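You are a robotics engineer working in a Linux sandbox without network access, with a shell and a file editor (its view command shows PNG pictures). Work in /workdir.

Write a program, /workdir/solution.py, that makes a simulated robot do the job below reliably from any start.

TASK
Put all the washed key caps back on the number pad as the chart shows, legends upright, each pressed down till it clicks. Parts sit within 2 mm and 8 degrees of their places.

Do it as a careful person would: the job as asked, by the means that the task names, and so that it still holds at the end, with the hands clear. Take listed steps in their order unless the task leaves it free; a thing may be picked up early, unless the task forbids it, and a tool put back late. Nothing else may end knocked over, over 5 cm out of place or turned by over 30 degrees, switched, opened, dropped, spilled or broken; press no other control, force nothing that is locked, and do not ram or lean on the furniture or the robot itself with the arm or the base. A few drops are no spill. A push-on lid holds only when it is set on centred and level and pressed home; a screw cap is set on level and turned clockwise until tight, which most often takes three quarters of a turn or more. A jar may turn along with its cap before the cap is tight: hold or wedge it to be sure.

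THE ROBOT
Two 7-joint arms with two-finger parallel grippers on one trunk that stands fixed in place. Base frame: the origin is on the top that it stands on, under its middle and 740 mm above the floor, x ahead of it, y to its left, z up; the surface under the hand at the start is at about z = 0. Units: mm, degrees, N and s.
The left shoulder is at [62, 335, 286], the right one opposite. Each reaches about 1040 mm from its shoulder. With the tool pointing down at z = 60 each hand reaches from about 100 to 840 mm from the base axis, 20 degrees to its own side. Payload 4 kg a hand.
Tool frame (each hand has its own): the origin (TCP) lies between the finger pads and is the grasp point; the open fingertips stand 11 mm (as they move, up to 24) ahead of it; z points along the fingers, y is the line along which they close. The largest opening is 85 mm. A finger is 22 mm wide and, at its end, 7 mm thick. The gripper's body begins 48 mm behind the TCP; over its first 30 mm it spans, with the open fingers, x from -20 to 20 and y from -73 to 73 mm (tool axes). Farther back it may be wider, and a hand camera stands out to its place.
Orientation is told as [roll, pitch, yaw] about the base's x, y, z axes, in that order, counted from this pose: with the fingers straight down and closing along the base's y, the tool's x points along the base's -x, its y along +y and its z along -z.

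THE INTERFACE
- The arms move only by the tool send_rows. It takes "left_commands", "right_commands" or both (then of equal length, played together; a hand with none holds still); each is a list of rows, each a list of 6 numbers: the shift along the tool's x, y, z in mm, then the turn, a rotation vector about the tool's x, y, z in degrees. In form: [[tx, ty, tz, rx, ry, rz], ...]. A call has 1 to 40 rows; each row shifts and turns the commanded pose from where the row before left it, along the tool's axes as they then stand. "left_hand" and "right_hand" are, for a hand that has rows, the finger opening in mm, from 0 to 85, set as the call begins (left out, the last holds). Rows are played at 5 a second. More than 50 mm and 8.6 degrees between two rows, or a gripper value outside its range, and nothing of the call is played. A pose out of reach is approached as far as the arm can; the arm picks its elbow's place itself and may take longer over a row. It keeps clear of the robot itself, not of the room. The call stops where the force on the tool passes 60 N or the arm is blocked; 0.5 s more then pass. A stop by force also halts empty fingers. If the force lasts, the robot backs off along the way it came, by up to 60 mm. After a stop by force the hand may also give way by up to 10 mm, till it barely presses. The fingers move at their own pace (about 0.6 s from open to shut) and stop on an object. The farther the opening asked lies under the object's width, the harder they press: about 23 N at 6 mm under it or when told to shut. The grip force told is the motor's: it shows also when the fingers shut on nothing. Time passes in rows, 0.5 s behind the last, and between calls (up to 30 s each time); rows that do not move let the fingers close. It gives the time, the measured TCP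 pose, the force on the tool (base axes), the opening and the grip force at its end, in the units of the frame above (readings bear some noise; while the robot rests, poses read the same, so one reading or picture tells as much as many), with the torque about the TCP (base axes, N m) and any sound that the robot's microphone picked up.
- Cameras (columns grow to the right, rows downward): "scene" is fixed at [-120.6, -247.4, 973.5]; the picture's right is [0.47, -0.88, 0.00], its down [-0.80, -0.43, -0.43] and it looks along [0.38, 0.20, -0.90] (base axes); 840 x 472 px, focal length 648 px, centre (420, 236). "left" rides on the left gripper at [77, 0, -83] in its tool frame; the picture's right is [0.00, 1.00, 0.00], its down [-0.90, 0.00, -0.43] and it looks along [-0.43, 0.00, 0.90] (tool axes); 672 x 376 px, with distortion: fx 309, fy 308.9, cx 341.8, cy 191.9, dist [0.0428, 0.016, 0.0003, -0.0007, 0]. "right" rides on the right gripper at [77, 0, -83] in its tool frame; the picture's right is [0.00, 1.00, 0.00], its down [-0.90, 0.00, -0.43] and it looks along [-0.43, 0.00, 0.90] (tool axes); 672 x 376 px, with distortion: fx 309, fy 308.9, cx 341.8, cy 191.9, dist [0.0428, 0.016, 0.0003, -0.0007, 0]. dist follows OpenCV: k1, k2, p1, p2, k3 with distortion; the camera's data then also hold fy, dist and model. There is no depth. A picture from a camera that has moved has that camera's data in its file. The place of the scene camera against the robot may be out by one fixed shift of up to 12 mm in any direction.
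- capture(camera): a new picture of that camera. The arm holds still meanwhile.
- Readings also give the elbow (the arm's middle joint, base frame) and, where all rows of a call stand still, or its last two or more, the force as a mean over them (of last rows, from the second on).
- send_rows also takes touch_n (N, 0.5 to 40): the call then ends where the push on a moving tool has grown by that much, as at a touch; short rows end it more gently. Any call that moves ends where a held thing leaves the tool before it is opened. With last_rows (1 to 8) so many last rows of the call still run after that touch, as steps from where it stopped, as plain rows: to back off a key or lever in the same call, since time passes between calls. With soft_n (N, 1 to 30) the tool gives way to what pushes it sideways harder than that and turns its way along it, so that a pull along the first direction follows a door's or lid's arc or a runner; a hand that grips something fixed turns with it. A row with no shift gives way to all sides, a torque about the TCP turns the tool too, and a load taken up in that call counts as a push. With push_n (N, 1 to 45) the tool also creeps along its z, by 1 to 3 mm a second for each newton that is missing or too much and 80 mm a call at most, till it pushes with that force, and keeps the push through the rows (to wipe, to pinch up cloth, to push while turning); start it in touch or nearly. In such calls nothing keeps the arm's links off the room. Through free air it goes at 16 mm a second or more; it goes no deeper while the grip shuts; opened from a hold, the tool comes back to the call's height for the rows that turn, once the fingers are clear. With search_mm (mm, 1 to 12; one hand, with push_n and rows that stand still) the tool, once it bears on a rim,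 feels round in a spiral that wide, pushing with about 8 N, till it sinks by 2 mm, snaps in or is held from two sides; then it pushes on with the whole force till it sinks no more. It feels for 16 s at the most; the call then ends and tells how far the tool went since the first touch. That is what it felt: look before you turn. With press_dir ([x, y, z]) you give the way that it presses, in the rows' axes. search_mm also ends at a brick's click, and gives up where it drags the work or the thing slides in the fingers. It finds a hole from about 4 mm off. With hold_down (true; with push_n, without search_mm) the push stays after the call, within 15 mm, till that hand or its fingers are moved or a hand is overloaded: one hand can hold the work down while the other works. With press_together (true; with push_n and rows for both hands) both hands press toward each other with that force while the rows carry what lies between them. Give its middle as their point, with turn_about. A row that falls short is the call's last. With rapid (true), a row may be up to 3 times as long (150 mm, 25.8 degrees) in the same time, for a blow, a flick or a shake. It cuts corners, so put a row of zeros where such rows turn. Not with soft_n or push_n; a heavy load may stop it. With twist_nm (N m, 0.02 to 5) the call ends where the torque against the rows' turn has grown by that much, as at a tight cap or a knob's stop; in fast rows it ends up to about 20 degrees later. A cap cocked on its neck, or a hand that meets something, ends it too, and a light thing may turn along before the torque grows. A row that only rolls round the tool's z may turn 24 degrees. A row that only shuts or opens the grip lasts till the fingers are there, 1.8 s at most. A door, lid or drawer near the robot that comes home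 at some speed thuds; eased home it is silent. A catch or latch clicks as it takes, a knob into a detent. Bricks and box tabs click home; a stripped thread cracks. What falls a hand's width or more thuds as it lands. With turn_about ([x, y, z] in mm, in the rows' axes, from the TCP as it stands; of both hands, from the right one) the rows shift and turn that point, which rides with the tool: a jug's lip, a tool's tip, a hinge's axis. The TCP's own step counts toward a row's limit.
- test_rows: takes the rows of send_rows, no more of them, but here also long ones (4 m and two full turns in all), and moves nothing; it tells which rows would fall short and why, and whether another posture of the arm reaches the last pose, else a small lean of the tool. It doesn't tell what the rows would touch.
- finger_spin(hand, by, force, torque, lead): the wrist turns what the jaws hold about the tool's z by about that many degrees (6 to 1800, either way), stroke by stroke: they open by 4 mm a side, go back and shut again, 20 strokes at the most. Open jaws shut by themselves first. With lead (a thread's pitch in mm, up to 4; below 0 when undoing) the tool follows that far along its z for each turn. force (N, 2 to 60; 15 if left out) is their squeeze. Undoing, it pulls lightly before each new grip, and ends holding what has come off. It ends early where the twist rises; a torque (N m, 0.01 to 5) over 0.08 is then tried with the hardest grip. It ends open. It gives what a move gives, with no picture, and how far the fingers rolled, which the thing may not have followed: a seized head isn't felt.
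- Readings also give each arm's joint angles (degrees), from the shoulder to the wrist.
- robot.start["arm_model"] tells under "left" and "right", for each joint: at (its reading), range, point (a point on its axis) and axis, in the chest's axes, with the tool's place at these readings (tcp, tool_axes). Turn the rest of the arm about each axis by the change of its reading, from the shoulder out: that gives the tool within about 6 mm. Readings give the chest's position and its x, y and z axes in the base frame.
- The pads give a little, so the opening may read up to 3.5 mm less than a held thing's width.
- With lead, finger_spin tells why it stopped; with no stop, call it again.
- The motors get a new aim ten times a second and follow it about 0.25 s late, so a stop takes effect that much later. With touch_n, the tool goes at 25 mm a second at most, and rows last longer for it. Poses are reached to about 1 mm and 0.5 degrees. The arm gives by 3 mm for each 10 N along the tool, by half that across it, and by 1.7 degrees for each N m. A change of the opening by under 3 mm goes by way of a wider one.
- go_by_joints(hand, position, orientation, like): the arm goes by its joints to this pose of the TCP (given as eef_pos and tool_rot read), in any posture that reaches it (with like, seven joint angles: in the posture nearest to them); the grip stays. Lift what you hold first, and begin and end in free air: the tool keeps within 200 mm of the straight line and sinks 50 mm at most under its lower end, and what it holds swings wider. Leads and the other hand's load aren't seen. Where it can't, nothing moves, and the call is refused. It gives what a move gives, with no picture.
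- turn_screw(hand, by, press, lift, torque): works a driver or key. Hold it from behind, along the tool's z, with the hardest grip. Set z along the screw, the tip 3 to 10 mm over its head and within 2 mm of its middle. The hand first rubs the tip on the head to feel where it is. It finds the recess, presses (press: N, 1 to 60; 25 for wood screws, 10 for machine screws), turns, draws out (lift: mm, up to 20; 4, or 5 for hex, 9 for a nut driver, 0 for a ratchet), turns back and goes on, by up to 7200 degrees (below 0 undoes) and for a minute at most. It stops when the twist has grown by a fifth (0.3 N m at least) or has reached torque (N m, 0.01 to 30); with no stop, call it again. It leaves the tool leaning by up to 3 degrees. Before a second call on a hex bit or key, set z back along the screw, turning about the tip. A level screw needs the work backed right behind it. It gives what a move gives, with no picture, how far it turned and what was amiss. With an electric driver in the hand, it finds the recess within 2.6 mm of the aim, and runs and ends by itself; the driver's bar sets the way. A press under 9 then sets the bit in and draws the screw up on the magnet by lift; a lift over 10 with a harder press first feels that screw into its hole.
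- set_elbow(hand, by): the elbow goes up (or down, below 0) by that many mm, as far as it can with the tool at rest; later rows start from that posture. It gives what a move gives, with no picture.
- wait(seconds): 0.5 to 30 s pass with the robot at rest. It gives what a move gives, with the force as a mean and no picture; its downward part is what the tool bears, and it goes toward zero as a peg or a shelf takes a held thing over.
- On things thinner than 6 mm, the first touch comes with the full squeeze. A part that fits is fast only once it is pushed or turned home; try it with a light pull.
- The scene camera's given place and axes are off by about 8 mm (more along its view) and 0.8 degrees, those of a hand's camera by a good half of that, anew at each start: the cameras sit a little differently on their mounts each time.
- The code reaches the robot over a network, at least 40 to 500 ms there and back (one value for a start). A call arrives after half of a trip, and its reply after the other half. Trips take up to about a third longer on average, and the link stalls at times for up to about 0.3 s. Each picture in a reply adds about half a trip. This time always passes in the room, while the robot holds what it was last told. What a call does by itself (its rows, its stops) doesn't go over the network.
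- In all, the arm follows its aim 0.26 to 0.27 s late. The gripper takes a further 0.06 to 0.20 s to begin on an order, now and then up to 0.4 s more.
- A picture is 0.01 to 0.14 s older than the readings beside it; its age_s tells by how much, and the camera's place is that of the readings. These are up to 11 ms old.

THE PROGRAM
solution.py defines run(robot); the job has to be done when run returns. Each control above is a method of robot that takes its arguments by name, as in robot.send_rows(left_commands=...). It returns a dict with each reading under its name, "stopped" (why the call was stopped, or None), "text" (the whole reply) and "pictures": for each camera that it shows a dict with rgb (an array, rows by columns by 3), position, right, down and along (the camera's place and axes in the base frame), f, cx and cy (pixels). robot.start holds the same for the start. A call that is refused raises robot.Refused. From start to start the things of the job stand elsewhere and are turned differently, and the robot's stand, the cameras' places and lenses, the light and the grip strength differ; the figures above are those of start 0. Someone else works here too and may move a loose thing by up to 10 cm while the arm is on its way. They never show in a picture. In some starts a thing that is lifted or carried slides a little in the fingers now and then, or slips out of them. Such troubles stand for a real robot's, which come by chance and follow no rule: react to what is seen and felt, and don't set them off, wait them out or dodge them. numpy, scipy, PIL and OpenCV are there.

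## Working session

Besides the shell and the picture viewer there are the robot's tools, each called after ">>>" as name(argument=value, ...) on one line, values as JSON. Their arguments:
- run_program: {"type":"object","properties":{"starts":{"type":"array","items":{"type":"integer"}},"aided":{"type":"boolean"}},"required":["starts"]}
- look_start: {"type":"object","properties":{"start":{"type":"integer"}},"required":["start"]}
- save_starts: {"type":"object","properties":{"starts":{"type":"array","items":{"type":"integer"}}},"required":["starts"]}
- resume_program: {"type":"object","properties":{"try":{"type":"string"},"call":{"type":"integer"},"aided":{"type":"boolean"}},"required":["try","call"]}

Start 0 reads:
clock: 0.0
left_eef_pos: [457.7, 42.4, 240.1]
left_tool_rot: [0.0, 0.0, 0.1]
left_wrist_force: [-0.1, 0.0, -0.1]
left_wrist_torque: [-0.04, 0.05, -0.02]
left_finger_gap: 85.1
left_finger_force: 0.0
left_joint angles: [24.5, 29.1, -17.9, 81.9, 9.1, 70.4, 136.6]
left_elbow: [246.7, 252.8, 653.9]
right_eef_pos: [457.5, -293.7, 329.8]
right_tool_rot: [0.0, -0.1, 0.0]
right_wrist_force: [0.1, 0.1, 0.4]
right_wrist_torque: [0.0, 0.01, -0.01]
right_finger_gap: 85.0
right_finger_force: 0.1
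right_joint angles: [-44.0, 33.5, -83.5, 86.7, 33.3, 89.1, 141.2]
right_elbow: [216.8, -494.8, 637.9]
chest position: [0.1, 0.1, 285.9]
chest axes: [[1.0, 0.0004, 0.0], [-0.0004, 1.0, 0.0], [0.0, 0.0, 1.0]]
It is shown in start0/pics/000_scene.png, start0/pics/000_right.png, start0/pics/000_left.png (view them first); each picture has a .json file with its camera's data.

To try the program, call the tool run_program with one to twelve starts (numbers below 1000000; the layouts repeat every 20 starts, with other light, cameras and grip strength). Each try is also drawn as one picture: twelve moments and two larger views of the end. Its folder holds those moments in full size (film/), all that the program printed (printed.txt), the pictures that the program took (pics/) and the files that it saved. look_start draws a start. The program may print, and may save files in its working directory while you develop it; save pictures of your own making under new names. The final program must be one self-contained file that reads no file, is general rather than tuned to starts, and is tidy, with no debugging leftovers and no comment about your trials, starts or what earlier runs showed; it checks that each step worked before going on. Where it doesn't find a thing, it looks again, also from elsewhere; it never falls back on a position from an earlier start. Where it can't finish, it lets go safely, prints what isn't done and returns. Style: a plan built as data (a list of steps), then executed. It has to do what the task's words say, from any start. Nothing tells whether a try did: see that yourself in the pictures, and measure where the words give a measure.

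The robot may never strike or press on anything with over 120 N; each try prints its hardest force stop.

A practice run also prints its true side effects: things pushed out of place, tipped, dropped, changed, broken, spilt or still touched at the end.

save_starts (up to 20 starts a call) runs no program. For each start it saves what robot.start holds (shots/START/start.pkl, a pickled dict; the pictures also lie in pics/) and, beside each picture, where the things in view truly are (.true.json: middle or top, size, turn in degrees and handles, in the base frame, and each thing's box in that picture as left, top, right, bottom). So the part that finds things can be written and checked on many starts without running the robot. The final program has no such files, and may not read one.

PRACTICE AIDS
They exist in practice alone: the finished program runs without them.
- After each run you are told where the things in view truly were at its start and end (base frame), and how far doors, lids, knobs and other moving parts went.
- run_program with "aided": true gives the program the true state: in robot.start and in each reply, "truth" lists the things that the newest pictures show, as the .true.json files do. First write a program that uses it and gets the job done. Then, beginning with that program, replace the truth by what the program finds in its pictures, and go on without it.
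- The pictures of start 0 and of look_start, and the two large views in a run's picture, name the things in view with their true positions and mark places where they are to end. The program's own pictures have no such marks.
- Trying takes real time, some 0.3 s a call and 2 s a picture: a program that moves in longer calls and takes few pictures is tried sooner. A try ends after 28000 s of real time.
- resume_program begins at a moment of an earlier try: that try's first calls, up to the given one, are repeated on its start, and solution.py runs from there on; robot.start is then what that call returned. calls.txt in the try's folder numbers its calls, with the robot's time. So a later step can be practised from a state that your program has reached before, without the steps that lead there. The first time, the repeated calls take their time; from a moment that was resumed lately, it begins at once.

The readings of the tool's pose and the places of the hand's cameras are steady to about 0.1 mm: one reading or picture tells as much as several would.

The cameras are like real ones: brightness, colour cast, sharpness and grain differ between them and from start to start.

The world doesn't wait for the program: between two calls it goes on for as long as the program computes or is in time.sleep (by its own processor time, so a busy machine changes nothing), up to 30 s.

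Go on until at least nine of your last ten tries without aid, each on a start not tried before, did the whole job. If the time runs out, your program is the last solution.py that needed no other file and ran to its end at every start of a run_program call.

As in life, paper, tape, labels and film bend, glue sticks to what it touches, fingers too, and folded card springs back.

```bash
cd /workdir; ls -laR . | head -50; cat start0/pics/*.json; nproc; free -g; python3 -c "import cv2, scipy, numpy, sys; print(cv2.__version__, scipy.__version__, numpy.__version__, sys.version)"
```

```text
.:
total 16
drwxr-xr-x  4 agent agent 4096 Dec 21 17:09 .
drwxr-xr-x 22 root  root  4096 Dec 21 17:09 ..
drwxr-xr-x  2 agent agent 4096 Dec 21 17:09 pics
drwxr-xr-x  3 agent agent 4096 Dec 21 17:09 start0

./pics:
total 8
drwxr-xr-x 2 agent agent 4096 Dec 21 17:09 .
drwxr-xr-x 4 agent agent 4096 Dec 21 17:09 ..

./start0:
total 12
drwxr-xr-x 3 agent agent 4096 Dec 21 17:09 .
drwxr-xr-x 4 agent agent 4096 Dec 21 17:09 ..
drwxr-xr-x 2 agent agent 4096 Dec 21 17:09 pics

./start0/pics:
total 1252
drwxr-xr-x 2 agent agent   4096 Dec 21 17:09 .
drwxr-xr-x 3 agent agent   4096 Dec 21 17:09 ..
-rw-r--r-- 1 agent agent    268 Jan  1  1970 000_left.json
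-rw-r--r-- 1 agent agent 304326 Jan  1  1970 000_left.png
-rw-r--r-- 1 agent agent    267 Jan  1  1970 000_right.json
-rw-r--r-- 1 agent agent 332355 Jan  1  1970 000_right.png
-rw-r--r-- 1 agent agent    196 Jan  1  1970 000_scene.json
-rw-r--r-- 1 agent agent 614503 Jan  1  1970 000_scene.png
{"position": [381.4, 42.7, 323.4], "right": [-0.0013, 1.0, -0.0005], "down": [0.9024, 0.0013, 0.4309], "along": [0.4309, 0.0002, -0.9024], "f": 309.0, "cx": 341.8, "cy": 191.9, "fy": 308.9, "dist": [0.0428, 0.016, 0.0003, -0.0007, 0], "model": "radial", "age_s": 0.05}{"position": [379.7, -294.1, 412.2], "right": [-0.001, 1.0, -0.0005], "down": [0.9019, 0.0012, 0.4318], "along": [0.4318, 0.0, -0.9019], "f": 309.0, "cx": 341.8, "cy": 191.9, "fy": 308.9, "dist": [0.0428, 0.016, 0.0003, -0.0007, 0], "model": "radial", "age_s": 0.053}{"position": [-120.6, -247.4, 973.5], "right": [0.471, -0.8821, 0.0], "down": [-0.7964, -0.4252, -0.4301], "along": [0.3794, 0.2026, -0.9028], "f": 648.4, "cx": 420.0, "cy": 236.0, "age_s": 0.119}2
               total        used        free      shared  buff/cache   available
Mem:               3           0           3           0           0           3
Swap:              0           0           0
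4.12.0 1.16.1 2.3.5 3.13.15 (main, Aug  5 2026, 12:25:43) [GCC 15.3.0]
```

View /workdir/start0/pics/000_scene.png

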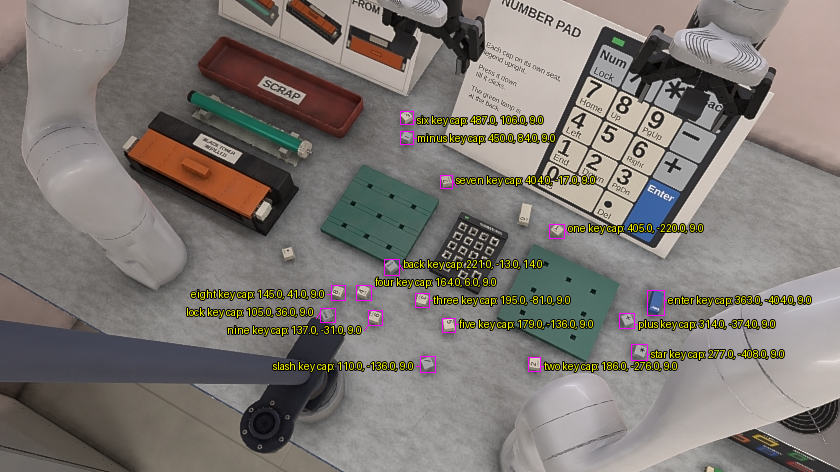

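View /workdir/start0/pics/000_right.png

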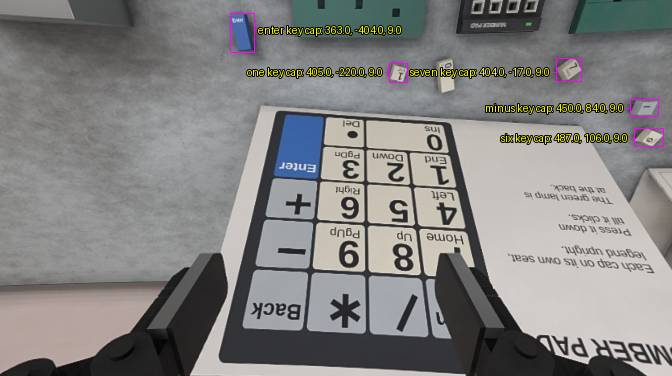

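View /workdir/start0/pics/000_left.png

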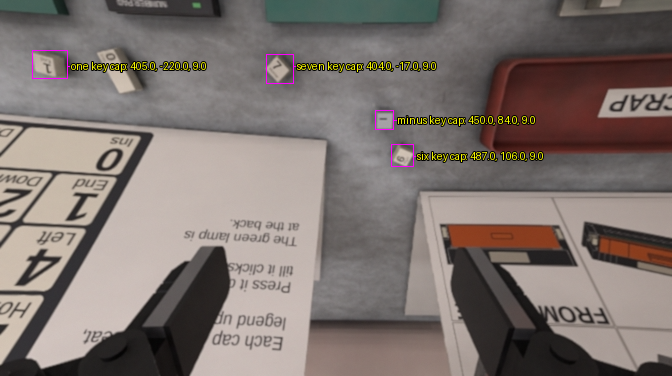

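>>> save_starts(starts=[0,1,2,3,4,5,6,7,8,9,10,11,12,13,14,15,16,17,18,19])

```text
shots/0: start.pkl, pics/000_scene.true.json, pics/000_right.true.json, pics/000_left.true.json
shots/1: start.pkl, pics/000_scene.true.json, pics/000_right.true.json, pics/000_left.true.json
shots/2: start.pkl, pics/000_scene.true.json, pics/000_right.true.json, pics/000_left.true.json
shots/3: start.pkl, pics/000_scene.true.json, pics/000_right.true.json, pics/000_left.true.json
shots/4: start.pkl, pics/000_scene.true.json, pics/000_right.true.json, pics/000_left.true.json
shots/5: start.pkl, pics/000_scene.true.json, pics/000_right.true.json, pics/000_left.true.json
shots/6: start.pkl, pics/000_scene.true.json, pics/000_right.true.json, pics/000_left.true.json
shots/7: start.pkl, pics/000_scene.true.json, pics/000_right.true.json, pics/000_left.true.json
shots/8: start.pkl, pics/000_scene.true.json, pics/000_right.true.json, pics/000_left.true.json
shots/9: start.pkl, pics/000_scene.true.json, pics/000_right.true.json, pics/000_left.true.json
shots/10: start.pkl, pics/000_scene.true.json, pics/000_right.true.json, pics/000_left.true.json
shots/11: start.pkl, pics/000_scene.true.json, pics/000_right.true.json, pics/000_left.true.json
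shots/12: start.pkl, pics/000_scene.true.json, pics/000_right.true.json, pics/000_left.true.json
shots/13: start.pkl, pics/000_scene.true.json, pics/000_right.true.json, pics/000_left.true.json
shots/14: start.pkl, pics/000_scene.true.json, pics/000_right.true.json, pics/000_left.true.json
shots/15: start.pkl, pics/000_scene.true.json, pics/000_right.true.json, pics/000_left.true.json
shots/16: start.pkl, pics/000_scene.true.json, pics/000_right.true.json, pics/000_left.true.json
shots/17: start.pkl, pics/000_scene.true.json, pics/000_right.true.json, pics/000_left.true.json
shots/18: start.pkl, pics/000_scene.true.json, pics/000_right.true.json, pics/000_left.true.json
shots/19: start.pkl, pics/000_scene.true.json, pics/000_right.true.json, pics/000_left.true.json
```

```bash
cd /workdir; ls -la shots/0 shots/0/pics; python3 -c "
import json
d=json.load(open('shots/0/pics/000_scene.true.json'))
print(type(d))
for t in (d if isinstance(d,list) else d.items()): print(t)
"; python3 -c "
import pickle
s=pickle.load(open('shots/0/start.pkl','rb'))
for k,v in s.items():
    if k=='pictures':
        for c,p in v.items(): print(c,{a:(b.shape if a=='rgb' else b) for a,b in p.items()})
    else: print(k,v)
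"
```

```text
shots/0:
total 2660
drwxr-xr-x  3 agent agent    4096 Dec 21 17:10 .
drwxr-xr-x 22 agent agent    4096 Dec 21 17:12 ..
drwxr-xr-x  2 agent agent    4096 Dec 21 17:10 pics
-rw-r--r--  1 agent agent 2710341 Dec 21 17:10 start.pkl

shots/0/pics:
total 1236
drwxr-xr-x 2 agent agent   4096 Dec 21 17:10 .
drwxr-xr-x 3 agent agent   4096 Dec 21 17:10 ..
-rw-r--r-- 1 agent agent    268 Jan  1  1970 000_left.json
-rw-r--r-- 1 agent agent 304505 Jan  1  1970 000_left.png
-rw-r--r-- 1 agent agent   2333 Jan  1  1970 000_left.true.json
-rw-r--r-- 1 agent agent    267 Jan  1  1970 000_right.json
-rw-r--r-- 1 agent agent 329269 Jan  1  1970 000_right.png
-rw-r--r-- 1 agent agent   2361 Jan  1  1970 000_right.true.json
-rw-r--r-- 1 agent agent    196 Jan  1  1970 000_scene.json
-rw-r--r-- 1 agent agent 593664 Jan  1  1970 000_scene.png
-rw-r--r-- 1 agent agent   2687 Jan  1  1970 000_scene.true.json
<class 'dict'>
('time_s', 0.0)
('things', [{'name': 'lock key cap', 'centre': [105.0, 36.0, 9.0], 'size': [18.0, 18.0, 18.0], 'yaw': 56.0, 'tilt': 0, 'foot_top_z': [0.0, 18.0], 'box': [320, 308, 335, 322]}, {'name': 'slash key cap', 'centre': [110.0, -136.0, 9.0], 'size': [18.0, 18.0, 18.0], 'yaw': -129.0, 'tilt': 0, 'foot_top_z': [0.0, 18.0], 'box': [420, 356, 435, 372]}, {'name': 'star key cap', 'centre': [277.0, -408.0, 9.0], 'size': [18.0, 18.0, 18.0], 'yaw': -177.0, 'tilt': 0, 'foot_top_z': [0.0, 18.0], 'box': [631, 344, 647, 360]}, {'name': 'back key cap', 'centre': [221.0, -13.0, 14.0], 'size': [18.0, 18.0, 18.0], 'yaw': -24.0, 'tilt': 4, 'foot_top_z': [4.0, 23.0], 'box': [384, 259, 399, 275]}, {'name': 'seven key cap', 'centre': [404.0, -17.0, 9.0], 'size': [18.0, 18.0, 18.0], 'yaw': 42.0, 'tilt': 0, 'foot_top_z': [0.0, 18.0], 'box': [440, 175, 452, 188]}, {'name': 'eight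 key cap', 'centre': [145.0, 41.0, 9.0], 'size': [18.0, 18.0, 18.0], 'yaw': 7.0, 'tilt': 0, 'foot_top_z': [0.0, 18.0], 'box': [331, 285, 345, 300]}, {'name': 'nine key cap', 'centre': [137.0, -31.0, 9.0], 'size': [18.0, 18.0, 18.0], 'yaw': -173.0, 'tilt': 0, 'foot_top_z': [0.0, 18.0], 'box': [368, 310, 382, 325]}, {'name': 'minus key cap', 'centre': [450.0, 84.0, 9.0], 'size': [18.0, 18.0, 18.0], 'yaw': 89.0, 'tilt': 0, 'foot_top_z': [0.0, 18.0], 'box': [400, 131, 413, 144]}, {'name': 'four key cap', 'centre': [164.0, 6.0, 9.0], 'size': [18.0, 18.0, 18.0], 'yaw': 3.0, 'tilt': 0, 'foot_top_z': [0.0, 18.0], 'box': [356, 285, 371, 300]}, {'name': 'five key cap', 'centre': [179.0, -136.0, 9.0], 'size': [18.0, 18.0, 18.0], 'yaw': -144.0, 'tilt': 0, 'foot_top_z': [0.0, 18.0], 'box': [442, 318, 455, 332]}, {'name': 'six key cap', 'centre': [487.0, 106.0, 9.0], 'size': [18.0, 18.0, 18.0], 'yaw': 156.0, 'tilt': 0, 'foot_top_z': [0.0, 18.0], 'box': [400, 111, 413, 124]}, {'name': 'plus key cap', 'centre': [314.0, -374.0, 9.0], 'size': [18.0, 18.0, 18.0], 'yaw': -134.0, 'tilt': 0, 'foot_top_z': [0.0, 18.0], 'box': [619, 313, 634, 328]}, {'name': 'one key cap', 'centre': [405.0, -220.0, 9.0], 'size': [18.0, 18.0, 18.0], 'yaw': -105.0, 'tilt': 0, 'foot_top_z': [0.0, 18.0], 'box': [549, 224, 564, 238]}, {'name': 'two key cap', 'centre': [186.0, -276.0, 9.0], 'size': [18.0, 18.0, 18.0], 'yaw': 20.0, 'tilt': 0, 'foot_top_z': [0.0, 18.0], 'box': [528, 357, 540, 371]}, {'name': 'three key cap', 'centre': [195.0, -81.0, 9.0], 'size': [18.0, 18.0, 18.0], 'yaw': -169.0, 'tilt': 0, 'foot_top_z': [0.0, 18.0], 'box': [415, 293, 429, 307]}, {'name': 'enter key cap', 'centre': [363.0, -404.0, 9.0], 'size': [18.0, 37.0, 18.0], 'yaw': 96.0, 'tilt': 0, 'foot_top_z': [0.0, 18.0], 'box': [647, 290, 664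, 315]}])
stopped None
text clock: 0.0
left_eef_pos: [457.7, 42.4, 240.1]
left_tool_rot: [0.0, 0.0, 0.1]
left_wrist_force: [-0.1, 0.0, -0.1]
left_wrist_torque: [-0.04, 0.05, -0.02]
left_finger_gap: 85.1
left_finger_force: 0.0
left_joint angles: [24.5, 29.1, -17.9, 81.9, 9.1, 70.4, 136.6]
left_elbow: [246.7, 252.8, 653.9]
right_eef_pos: [457.5, -293.7, 329.8]
right_tool_rot: [0.0, -0.1, 0.0]
right_wrist_force: [0.1, 0.1, 0.4]
right_wrist_torque: [0.0, 0.01, -0.01]
right_finger_gap: 85.0
right_finger_force: 0.1
right_joint angles: [-44.0, 33.5, -83.5, 86.7, 33.3, 89.1, 141.2]
right_elbow: [216.8, -494.8, 637.9]
chest position: [0.1, 0.1, 285.9]
chest axes: [[1.0, 0.0004, 0.0], [-0.0004, 1.0, 0.0], [0.0, 0.0, 1.0]]
clock 0.0
left_eef_pos [457.7, 42.4, 240.1]
left_tool_rot [0.0, 0.0, 0.1]
left_wrist_force [-0.1, 0.0, -0.1]
left_wrist_torque [-0.04, 0.05, -0.02]
left_finger_gap 85.1
left_finger_force 0.0
left_joint angles [24.5, 29.1, -17.9, 81.9, 9.1, 70.4, 136.6]
left_elbow [246.7, 252.8, 653.9]
right_eef_pos [457.5, -293.7, 329.8]
right_tool_rot [0.0, -0.1, 0.0]
right_wrist_force [0.1, 0.1, 0.4]
right_wrist_torque [0.0, 0.01, -0.01]
right_finger_gap 85.0
right_finger_force 0.1
right_joint angles [-44.0, 33.5, -83.5, 86.7, 33.3, 89.1, 141.2]
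right_elbow [216.8, -494.8, 637.9]
chest position [0.1, 0.1, 285.9]
chest axes [[1.0, 0.0004, 0.0], [-0.0004, 1.0, 0.0], [0.0, 0.0, 1.0]]
scene {'position': array([-120.6, -247.4,  973.5]), 'right': array([ 0.471 , -0.8821,  0.    ]), 'down': array([-0.7964, -0.4252, -0.4301]), 'along': array([ 0.3794,  0.2026, -0.9028]), 'f': 648.4, 'cx': 420.0, 'cy': 236.0, 'age_s': 0.119, 'rgb': (472, 840, 3)}
right {'position': array([ 379.7, -294.1,  412.2]), 'right': array([-1.e-03,  1.e+00, -5.e-04]), 'down': array([0.9019, 0.0012, 0.4318]), 'along': array([ 0.4318,  0.    , -0.9019]), 'f': 309.0, 'cx': 341.8, 'cy': 191.9, 'fy': 308.9, 'dist': array([ 0.0428,  0.016 ,  0.0003, -0.0007,  0.    ]), 'model': 'radial', 'age_s': 0.053, 'rgb': (376, 672, 3)}
left {'position': array([381.4,  42.7, 323.4]), 'right': array([-1.3e-03,  1.0e+00, -5.0e-04]), 'down': array([0.9024, 0.0013, 0.4309]), 'along': array([ 4.309e-01,  2.000e-04, -9.024e-01]), 'f': 309.0, 'cx': 341.8, 'cy': 191.9, 'fy': 308.9, 'dist': array([ 0.0428,  0.016 ,  0.0003, -0.0007,  0.    ]), 'model': 'radial', 'age_s': 0.05, 'rgb': (376, 672, 3)}
arm_model {'left': {'at': [24.55, 29.12, -17.9, 81.94, 9.13, 70.36, 136.58], 'range': [[-175.0, 175.0], [-126.0, 126.0], [-175.0, 175.0], [2.0, 145.0], [-175.0, 175.0], [-117.0, 117.0], [-175.0, 175.0]], 'point': [[60.0, 330.0, -128.3], [62.2, 334.9, 0.0], [158.0, 298.2, 183.8], [247.1, 250.8, 368.6], [385.6, 111.1, 299.5], [458.0, 42.5, 263.9], [457.9, 42.3, 96.4]], 'axis': [[0.0, 0.0, -1.0], [0.4155, 0.9096, 0.0], [0.4426, -0.2022, 0.8736], [0.6395, 0.7541, -0.1495], [0.6844, -0.6471, -0.336], [0.687, 0.7267, -0.0001], [-0.0001, -0.0001, -1.0]], 'slides': [False, False, False, False, False, False, False], 'tcp': [457.9, 42.3, -45.6], 'tool_axes': [[-1.0, -0.0005, 0.0001], [-0.0005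, 1.0, -0.0001], [-0.0001, -0.0001, -1.0]]}, 'right': {'at': [-43.95, 33.47, -83.5, 86.69, 33.25, 89.15, 141.2], 'range': [[-175.0, 175.0], [-126.0, 126.0], [-175.0, 175.0], [2.0, 145.0], [-175.0, 175.0], [-117.0, 117.0], [-175.0, 175.0]], 'point': [[60.0, -330.0, -128.3], [56.3, -333.9, 0.0], [135.4, -419.0, 175.5], [215.6, -495.3, 354.5], [374.7, -360.5, 355.1], [457.1, -294.0, 353.6], [457.2, -293.9, 186.1]], 'axis': [[0.0, 0.0, 1.0], [0.6941, 0.7199, 0.0], [-0.397, 0.3827, -0.8342], [-0.5181, 0.6568, 0.5479], [-0.7793, -0.6265, 0.0142], [-0.6266, 0.7793, -0.0005], [-0.0009, -0.0001, 1.0]], 'slides': [False, False, False, False, False, False, False], 'tcp': [457.3, -293.9, 44.1], 'tool_axes': [[-1.0, 0.0001, -0.0009], [0.0001, 1.0, 0.0001], [0.0009, 0.0001, -1.0]]}}
```

View /workdir/shots/0/pics/000_scene.png

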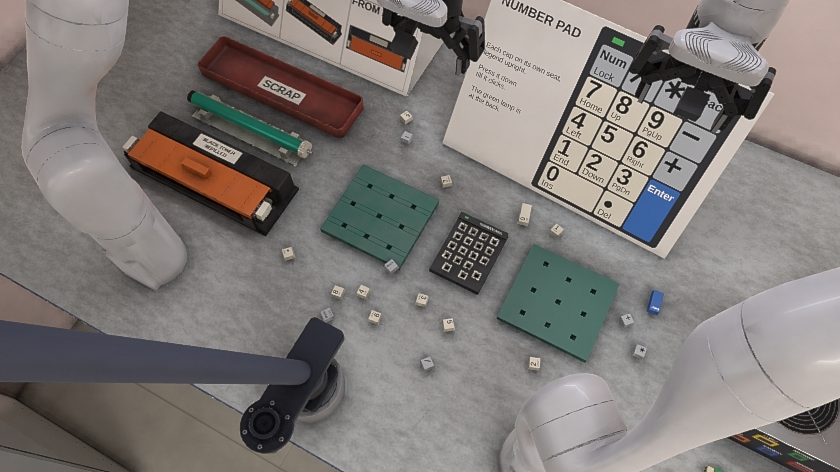

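```bash
cd /workdir; mkdir -p v; cat > mont.py <<'E'
import cv2,sys,numpy as np
def mont(ims,cols):
    h=max(i.shape[0] for i in ims); w=max(i.shape[1] for i in ims)
    rows=(len(ims)+cols-1)//cols
    out=np.zeros((rows*h,cols*w,3),np.uint8)
    for k,i in enumerate(ims):
        if i.ndim==2: i=cv2.cvtColor(i,cv2.COLOR_GRAY2BGR)
        out[k//cols*h:k//cols*h+i.shape[0],k%cols*w:k%cols*w+i.shape[1]]=i
    return out
E
python3 -c "
import cv2
from mont import mont
for b in range(4):
    ims=[]
    for s in range(1+b*6,min(20,7+b*6)):
        i=cv2.imread(f'shots/{s}/pics/000_scene.png'); cv2.putText(i,str(s),(5,25),0,1,(0,0,255),2); ims.append(i)
    cv2.imwrite(f'v/m{b}.png',mont(ims,2))
"
python3 -c "
import json,pickle
import numpy as np
for s in range(20):
    d=json.load(open(f'shots/{s}/pics/000_scene.true.json'))
    st=pickle.load(open(f'shots/{s}/start.pkl','rb'))
    c=np.array([t['centre'] for t in d['things']])
    print(s,len(d['things']),c.min(0),c.max(0),[(t['name'],t['tilt'],t['centre'][2]) for t in d['things'] if t['tilt']>0 or t['centre'][2]!=9][:6], st['left_eef_pos'],st['right_eef_pos'],st['chest position'], [k for k in d if k not in('time_s','things')])
"
```

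```text
0 16 [ 105. -408.    9.] [487. 106.  14.] [('back key cap', 4, 14.0)] [457.7, 42.4, 240.1] [457.5, -293.7, 329.8] [0.1, 0.1, 285.9] []
1 16 [ 129. -297.    9.] [406. 275.   9.] [('five key cap', 97, 9.0)] [425.5, 174.1, 262.6] [485.2, -244.9, 242.9] [-0.1, 0.1, 285.8] []
2 16 [ 117. -296.    8.] [411. 234.   9.] [('seven key cap', 52, 8.0), ('minus key cap', 180, 9.0)] [397.8, 231.6, 339.5] [443.3, -122.6, 330.4] [-0.1, -0.2, 285.7] []
3 16 [ 107. -350.    9.] [430. 221.   9.] [('six key cap', 97, 9.0)] [451.3, 88.2, 250.9] [409.6, -209.4, 345.2] [-0.1, -0.0, 285.9] []
4 16 [  72. -391.    9.] [451.  80.  14.] [('six key cap', 5, 14.0), ('one key cap', 97, 9.0)] [536.2, 88.5, 283.1] [461.2, -379.1, 259.0] [0.1, -0.0, 285.6] []
5 16 [ 116. -402.    9.] [420. 166.   9.] [] [537.3, 81.7, 331.9] [438.8, -320.7, 263.1] [0.0, 0.1, 286.1] []
6 16 [  91. -346.    9.] [444. 280.  14.] [('enter key cap', 5, 14.0)] [433.6, 152.8, 258.0] [420.8, -186.0, 320.3] [-0.1, 0.2, 285.7] []
7 16 [  95. -330.    9.] [406. 239.   9.] [('enter key cap', 27, 9.0), ('zero key cap', 27, 9.0)] [423.8, 179.0, 288.3] [483.5, -248.7, 329.9] [-0.0, -0.1, 285.9] []
8 16 [  71. -496.    9.] [374. 108.   9.] [('seven key cap', 97, 9.0)] [541.4, -45.7, 297.5] [414.3, -352.3, 335.6] [0.0, 0.0, 285.6] []
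9 16 [  98. -319.    9.] [477. 201.  14.] [('star key cap', 97, 9.0), ('four key cap', 5, 14.0), ('five key cap', 97, 9.0)] [493.1, 228.8, 241.9] [491.9, -230.5, 258.3] [-0.0, 0.0, 285.9] []
10 16 [ 111. -347.    9.] [493. 215.   9.] [('two key cap', 97, 9.0)] [543.3, 12.4, 332.3] [436.3, -324.2, 278.4] [-0.1, -0.0, 285.7] []
11 16 [  70. -300.    9.] [426. 268.   9.] [] [423.0, 180.6, 312.6] [426.0, -173.2, 320.1] [0.0, 0.0, 285.8] []
12 16 [ 105. -437.    9.] [422. 175.   9.] [] [455.8, 62.5, 255.2] [452.3, -301.7, 280.0] [-0.3, 0.1, 285.8] []
13 16 [  82. -334.    9.] [400. 228.   9.] [('back key cap', 97, 9.0)] [367.5, 80.4, 341.7] [418.5, -190.3, 344.5] [-0.0, -0.1, 285.9] []
14 16 [  94. -332.    9.] [404. 270.  14.] [('six key cap', 3, 14.0)] [416.5, 195.1, 298.5] [472.1, -269.6, 292.8] [-0.1, 0.1, 285.8] []
15 16 [  80. -293.    9.] [440. 259.   9.] [('seven key cap', 97, 9.0)] [454.4, 70.4, 267.0] [558.6, -382.3, 246.3] [-0.1, 0.0, 285.9] []
16 16 [ 113. -349.    9.] [450. 270.  10.] [('enter key cap', 26, 10.0)] [478.9, 256.6, 330.0] [428.5, -167.2, 337.4] [-0.1, 0.1, 286.0] []
17 16 [  93. -412.    9.] [433. 137.  14.] [('three key cap', 5, 14.0)] [367.2, 82.1, 339.2] [467.8, -276.5, 331.0] [-0.1, 0.0, 285.9] []
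18 16 [ 104. -338.    9.] [417. 268.   9.] [] [525.9, 367.6, 263.3] [364.1, -93.9, 343.7] [-0.0, -0.0, 285.8] []
19 16 [ 115. -454.    9.] [418. 116.   9.] [('five key cap', 97, 9.0), ('plus key cap', 97, 9.0)] [543.1, -24.8, 312.7] [436.5, -556.3, 264.0] [0.1, -0.1, 285.7] []
```

View /workdir/v/m0.png

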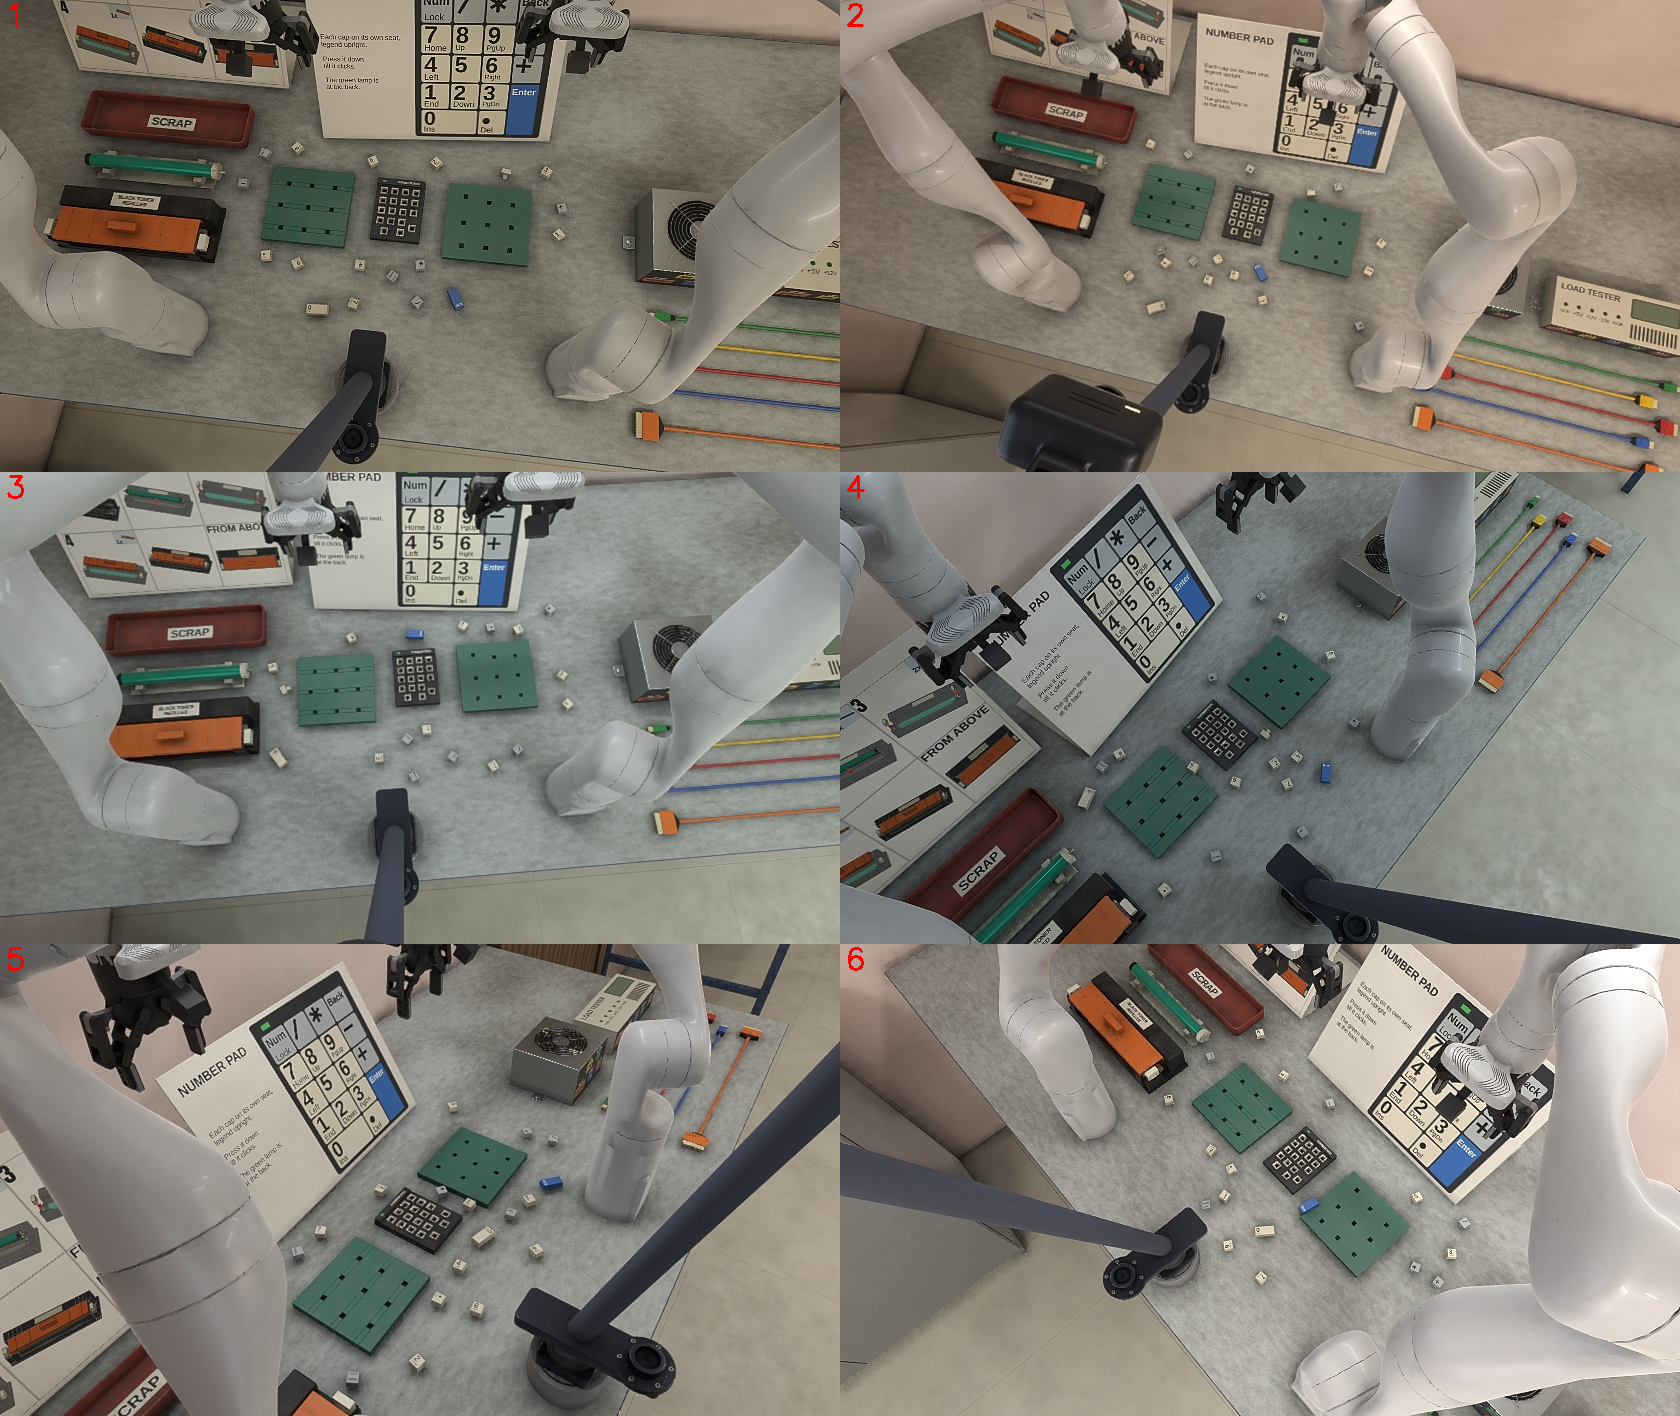

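View /workdir/v/m1.png

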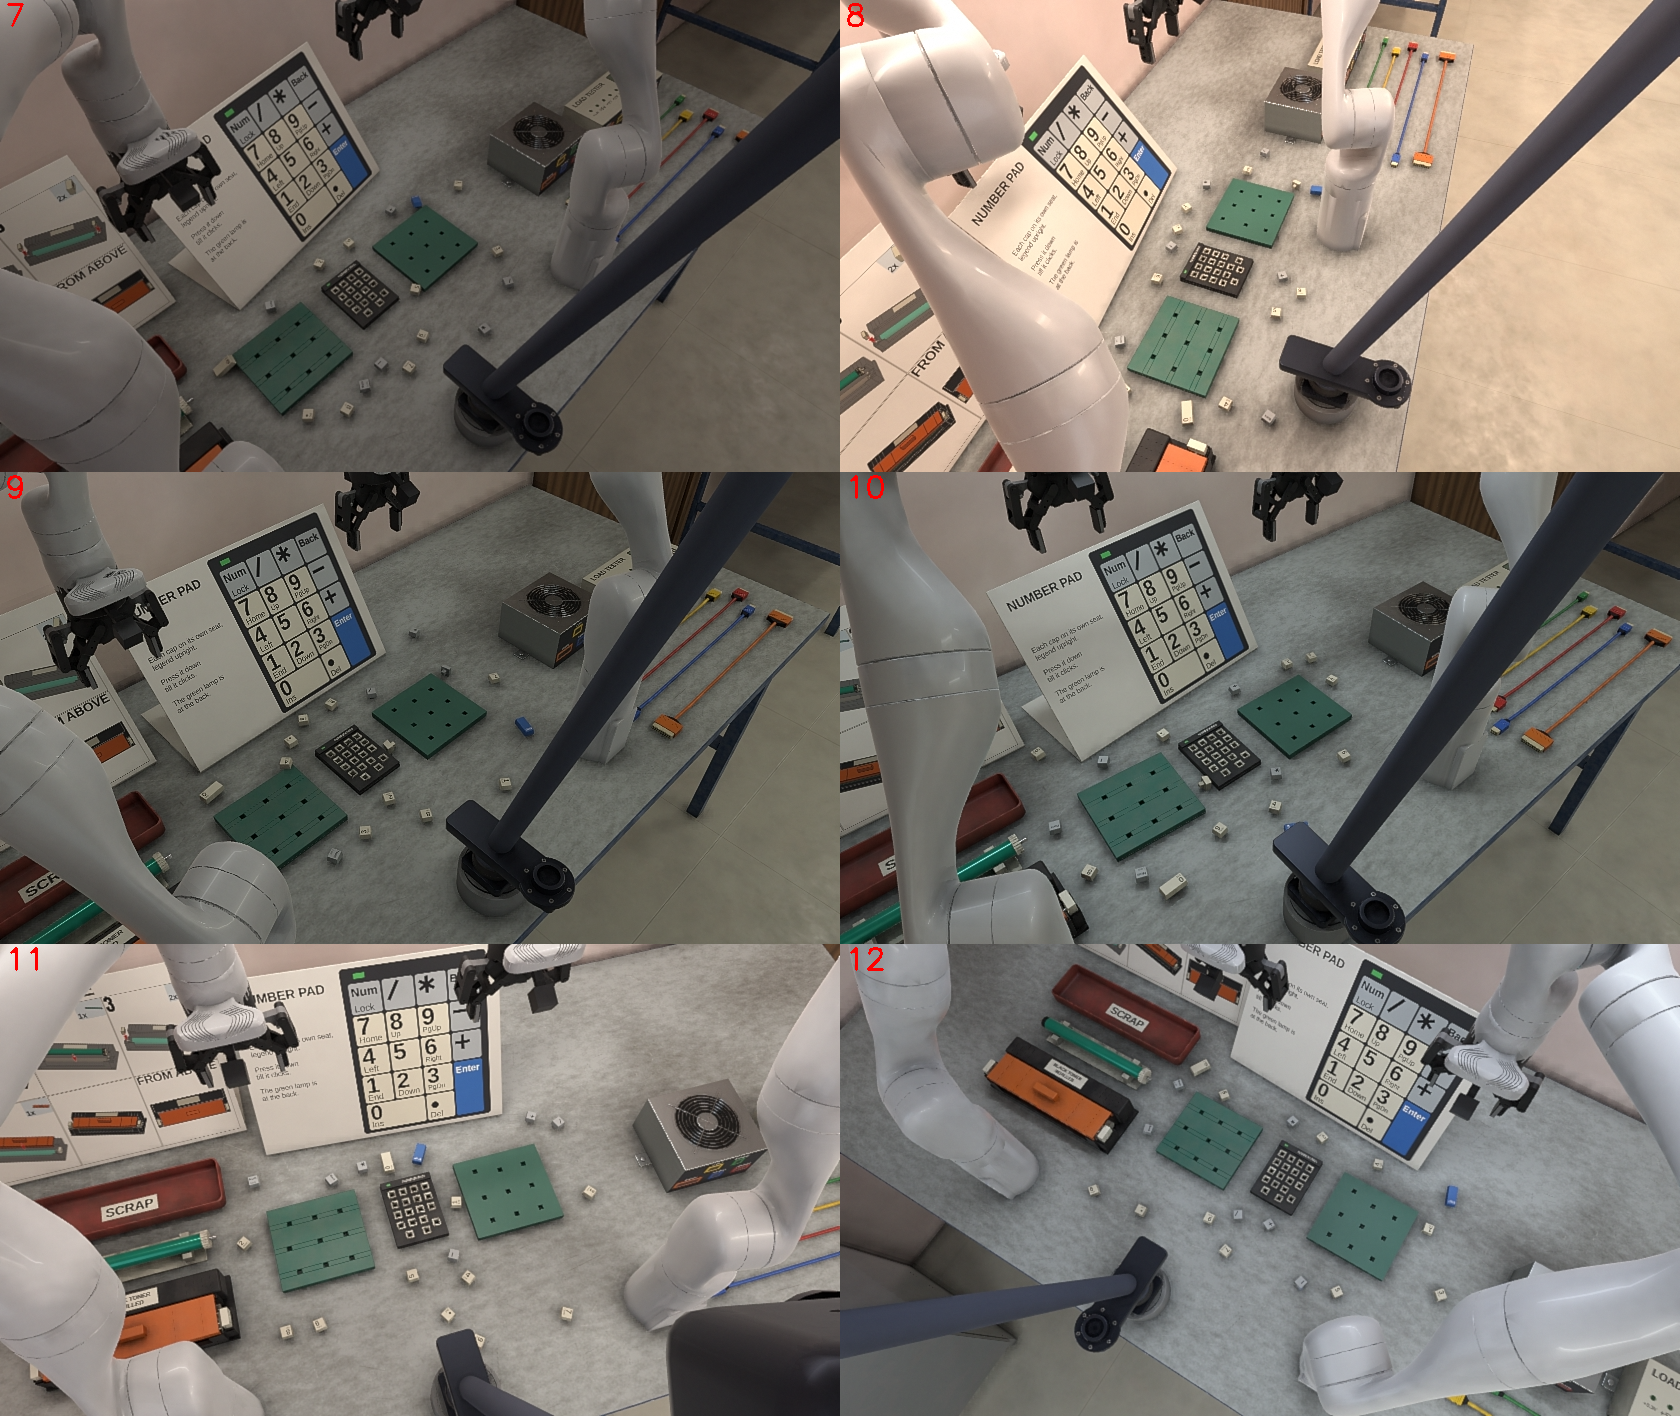

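View /workdir/v/m2.png

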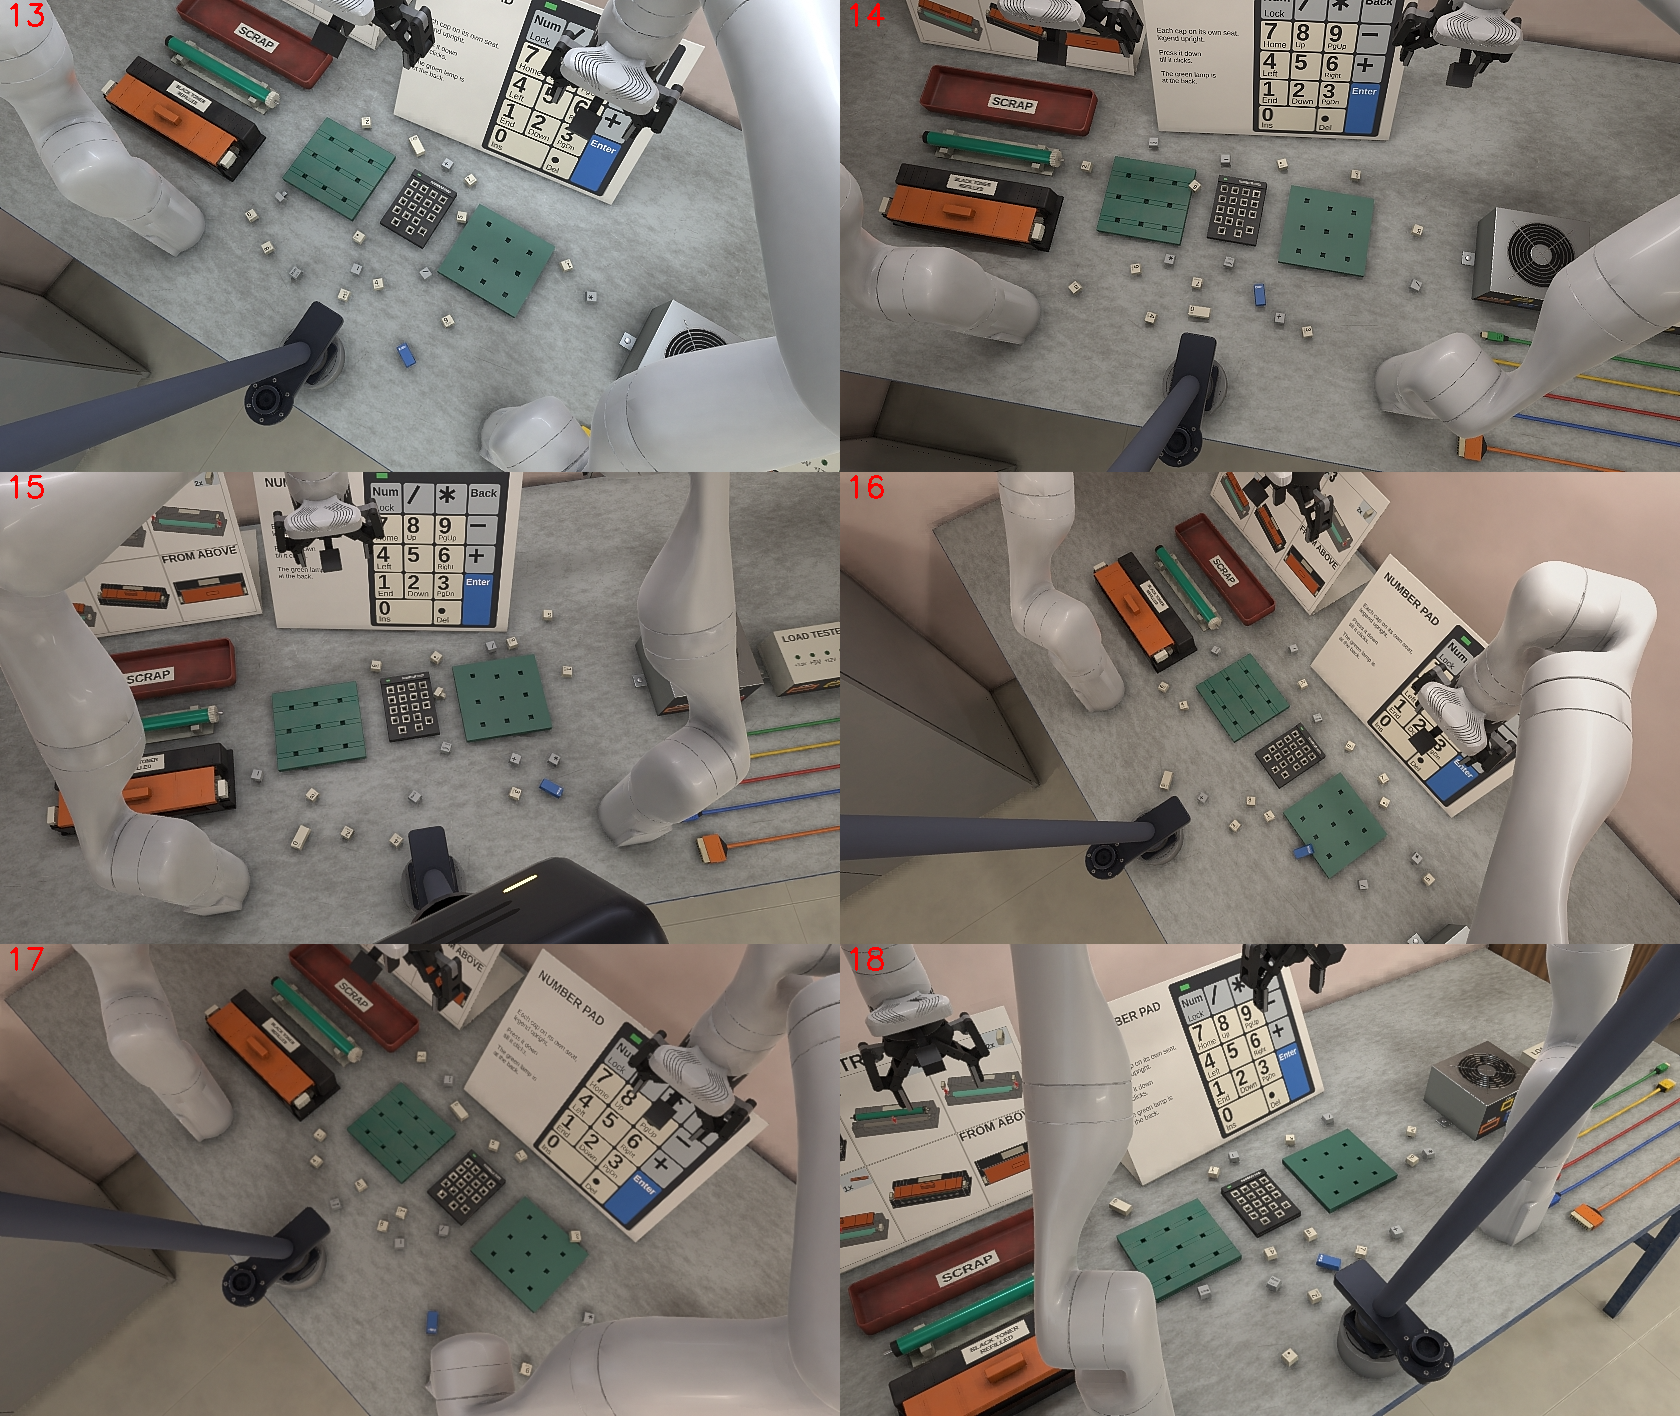

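```bash
cd /workdir; python3 -c "
import json,pickle
import numpy as np
for s in range(20):
    seen={}
    for c in ['scene','left','right']:
        d=json.load(open(f'shots/{s}/pics/000_{c}.true.json'))
        for t in d['things']: seen[t['name']]=t
    print(s,len(seen),[k for k in seen if 'cap' not in k])
    for k,t in seen.items():
        if 'cap' not in k or t.get('tilt',0)>0: print('    ',t)
"
```

```text
0 16 []
     {'name': 'back key cap', 'centre': [221.0, -13.0, 14.0], 'size': [18.0, 18.0, 18.0], 'yaw': -24.0, 'tilt': 4, 'foot_top_z': [4.0, 23.0]}
1 16 []
     {'name': 'five key cap', 'centre': [393.0, -195.0, 9.0], 'size': [18.0, 18.0, 18.0], 'yaw': -99.0, 'tilt': 97, 'foot_top_z': [-1.0, 19.0], 'box': [379, 14, 401, 39]}
2 16 []
     {'name': 'seven key cap', 'centre': [385.0, -128.0, 8.0], 'size': [18.0, 18.0, 18.0], 'yaw': 105.0, 'tilt': 52, 'foot_top_z': [-5.0, 20.0], 'box': [327, 55, 345, 76]}
     {'name': 'minus key cap', 'centre': [185.0, 149.0, 9.0], 'size': [18.0, 18.0, 18.0], 'yaw': 118.0, 'tilt': 180, 'foot_top_z': [0.0, 18.0]}
3 16 []
     {'name': 'six key cap', 'centre': [299.0, 195.0, 9.0], 'size': [18.0, 18.0, 18.0], 'yaw': 113.0, 'tilt': 97, 'foot_top_z': [-1.0, 19.0]}
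4 16 []
     {'name': 'six key cap', 'centre': [294.0, -29.0, 14.0], 'size': [18.0, 18.0, 18.0], 'yaw': -167.0, 'tilt': 5, 'foot_top_z': [4.0, 24.0]}
     {'name': 'one key cap', 'centre': [240.0, -169.0, 9.0], 'size': [18.0, 18.0, 18.0], 'yaw': -179.0, 'tilt': 97, 'foot_top_z': [-1.0, 19.0]}
5 16 []
6 16 []
     {'name': 'enter key cap', 'centre': [251.0, -91.0, 14.0], 'size': [18.0, 37.0, 18.0], 'yaw': 81.0, 'tilt': 5, 'foot_top_z': [4.0, 24.0]}
7 16 []
     {'name': 'enter key cap', 'centre': [385.0, -236.0, 9.0], 'size': [18.0, 37.0, 18.0], 'yaw': -125.0, 'tilt': 27, 'foot_top_z': [-7.0, 26.0], 'box': [343, 5, 373, 44]}
     {'name': 'zero key cap', 'centre': [357.0, 239.0, 9.0], 'size': [37.0, 18.0, 18.0], 'yaw': 80.0, 'tilt': 27, 'foot_top_z': [-7.0, 26.0]}
8 16 []
     {'name': 'seven key cap', 'centre': [182.0, -421.0, 9.0], 'size': [18.0, 18.0, 18.0], 'yaw': 166.0, 'tilt': 97, 'foot_top_z': [-1.0, 19.0]}
9 16 []
     {'name': 'star key cap', 'centre': [354.0, -270.0, 9.0], 'size': [18.0, 18.0, 18.0], 'yaw': -78.0, 'tilt': 97, 'foot_top_z': [-1.0, 19.0]}
     {'name': 'four key cap', 'centre': [372.0, 84.0, 14.0], 'size': [18.0, 18.0, 18.0], 'yaw': 42.0, 'tilt': 5, 'foot_top_z': [4.0, 24.0]}
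     {'name': 'five key cap', 'centre': [286.0, -68.0, 9.0], 'size': [18.0, 18.0, 18.0], 'yaw': -10.0, 'tilt': 97, 'foot_top_z': [-1.0, 19.0]}
10 16 []
     {'name': 'two key cap', 'centre': [269.0, -4.0, 9.0], 'size': [18.0, 18.0, 18.0], 'yaw': 80.0, 'tilt': 97, 'foot_top_z': [-1.0, 19.0]}
11 16 []
12 16 []
13 16 []
     {'name': 'back key cap', 'centre': [199.0, 205.0, 9.0], 'size': [18.0, 18.0, 18.0], 'yaw': -15.0, 'tilt': 97, 'foot_top_z': [-1.0, 19.0]}
14 16 []
     {'name': 'six key cap', 'centre': [333.0, 71.0, 14.0], 'size': [18.0, 18.0, 18.0], 'yaw': 59.0, 'tilt': 3, 'foot_top_z': [4.0, 23.0]}
15 16 []
     {'name': 'seven key cap', 'centre': [318.0, -67.0, 9.0], 'size': [18.0, 18.0, 18.0], 'yaw': 50.0, 'tilt': 97, 'foot_top_z': [-1.0, 19.0]}
16 16 []
     {'name': 'enter key cap', 'centre': [217.0, -178.0, 10.0], 'size': [18.0, 37.0, 18.0], 'yaw': -104.0, 'tilt': 26, 'foot_top_z': [-7.0, 27.0]}
17 16 []
     {'name': 'three key cap', 'centre': [372.0, -306.0, 14.0], 'size': [18.0, 18.0, 18.0], 'yaw': 137.0, 'tilt': 5, 'foot_top_z': [4.0, 24.0], 'box': [303, 10, 325, 35]}
18 16 []
19 16 []
     {'name': 'five key cap', 'centre': [390.0, -280.0, 9.0], 'size': [18.0, 18.0, 18.0], 'yaw': 107.0, 'tilt': 97, 'foot_top_z': [-1.0, 19.0], 'box': [614, 54, 652, 81]}
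     {'name': 'plus key cap', 'centre': [301.0, -222.0, 9.0], 'size': [18.0, 18.0, 18.0], 'yaw': 17.0, 'tilt': 97, 'foot_top_z': [-1.0, 19.0]}
```

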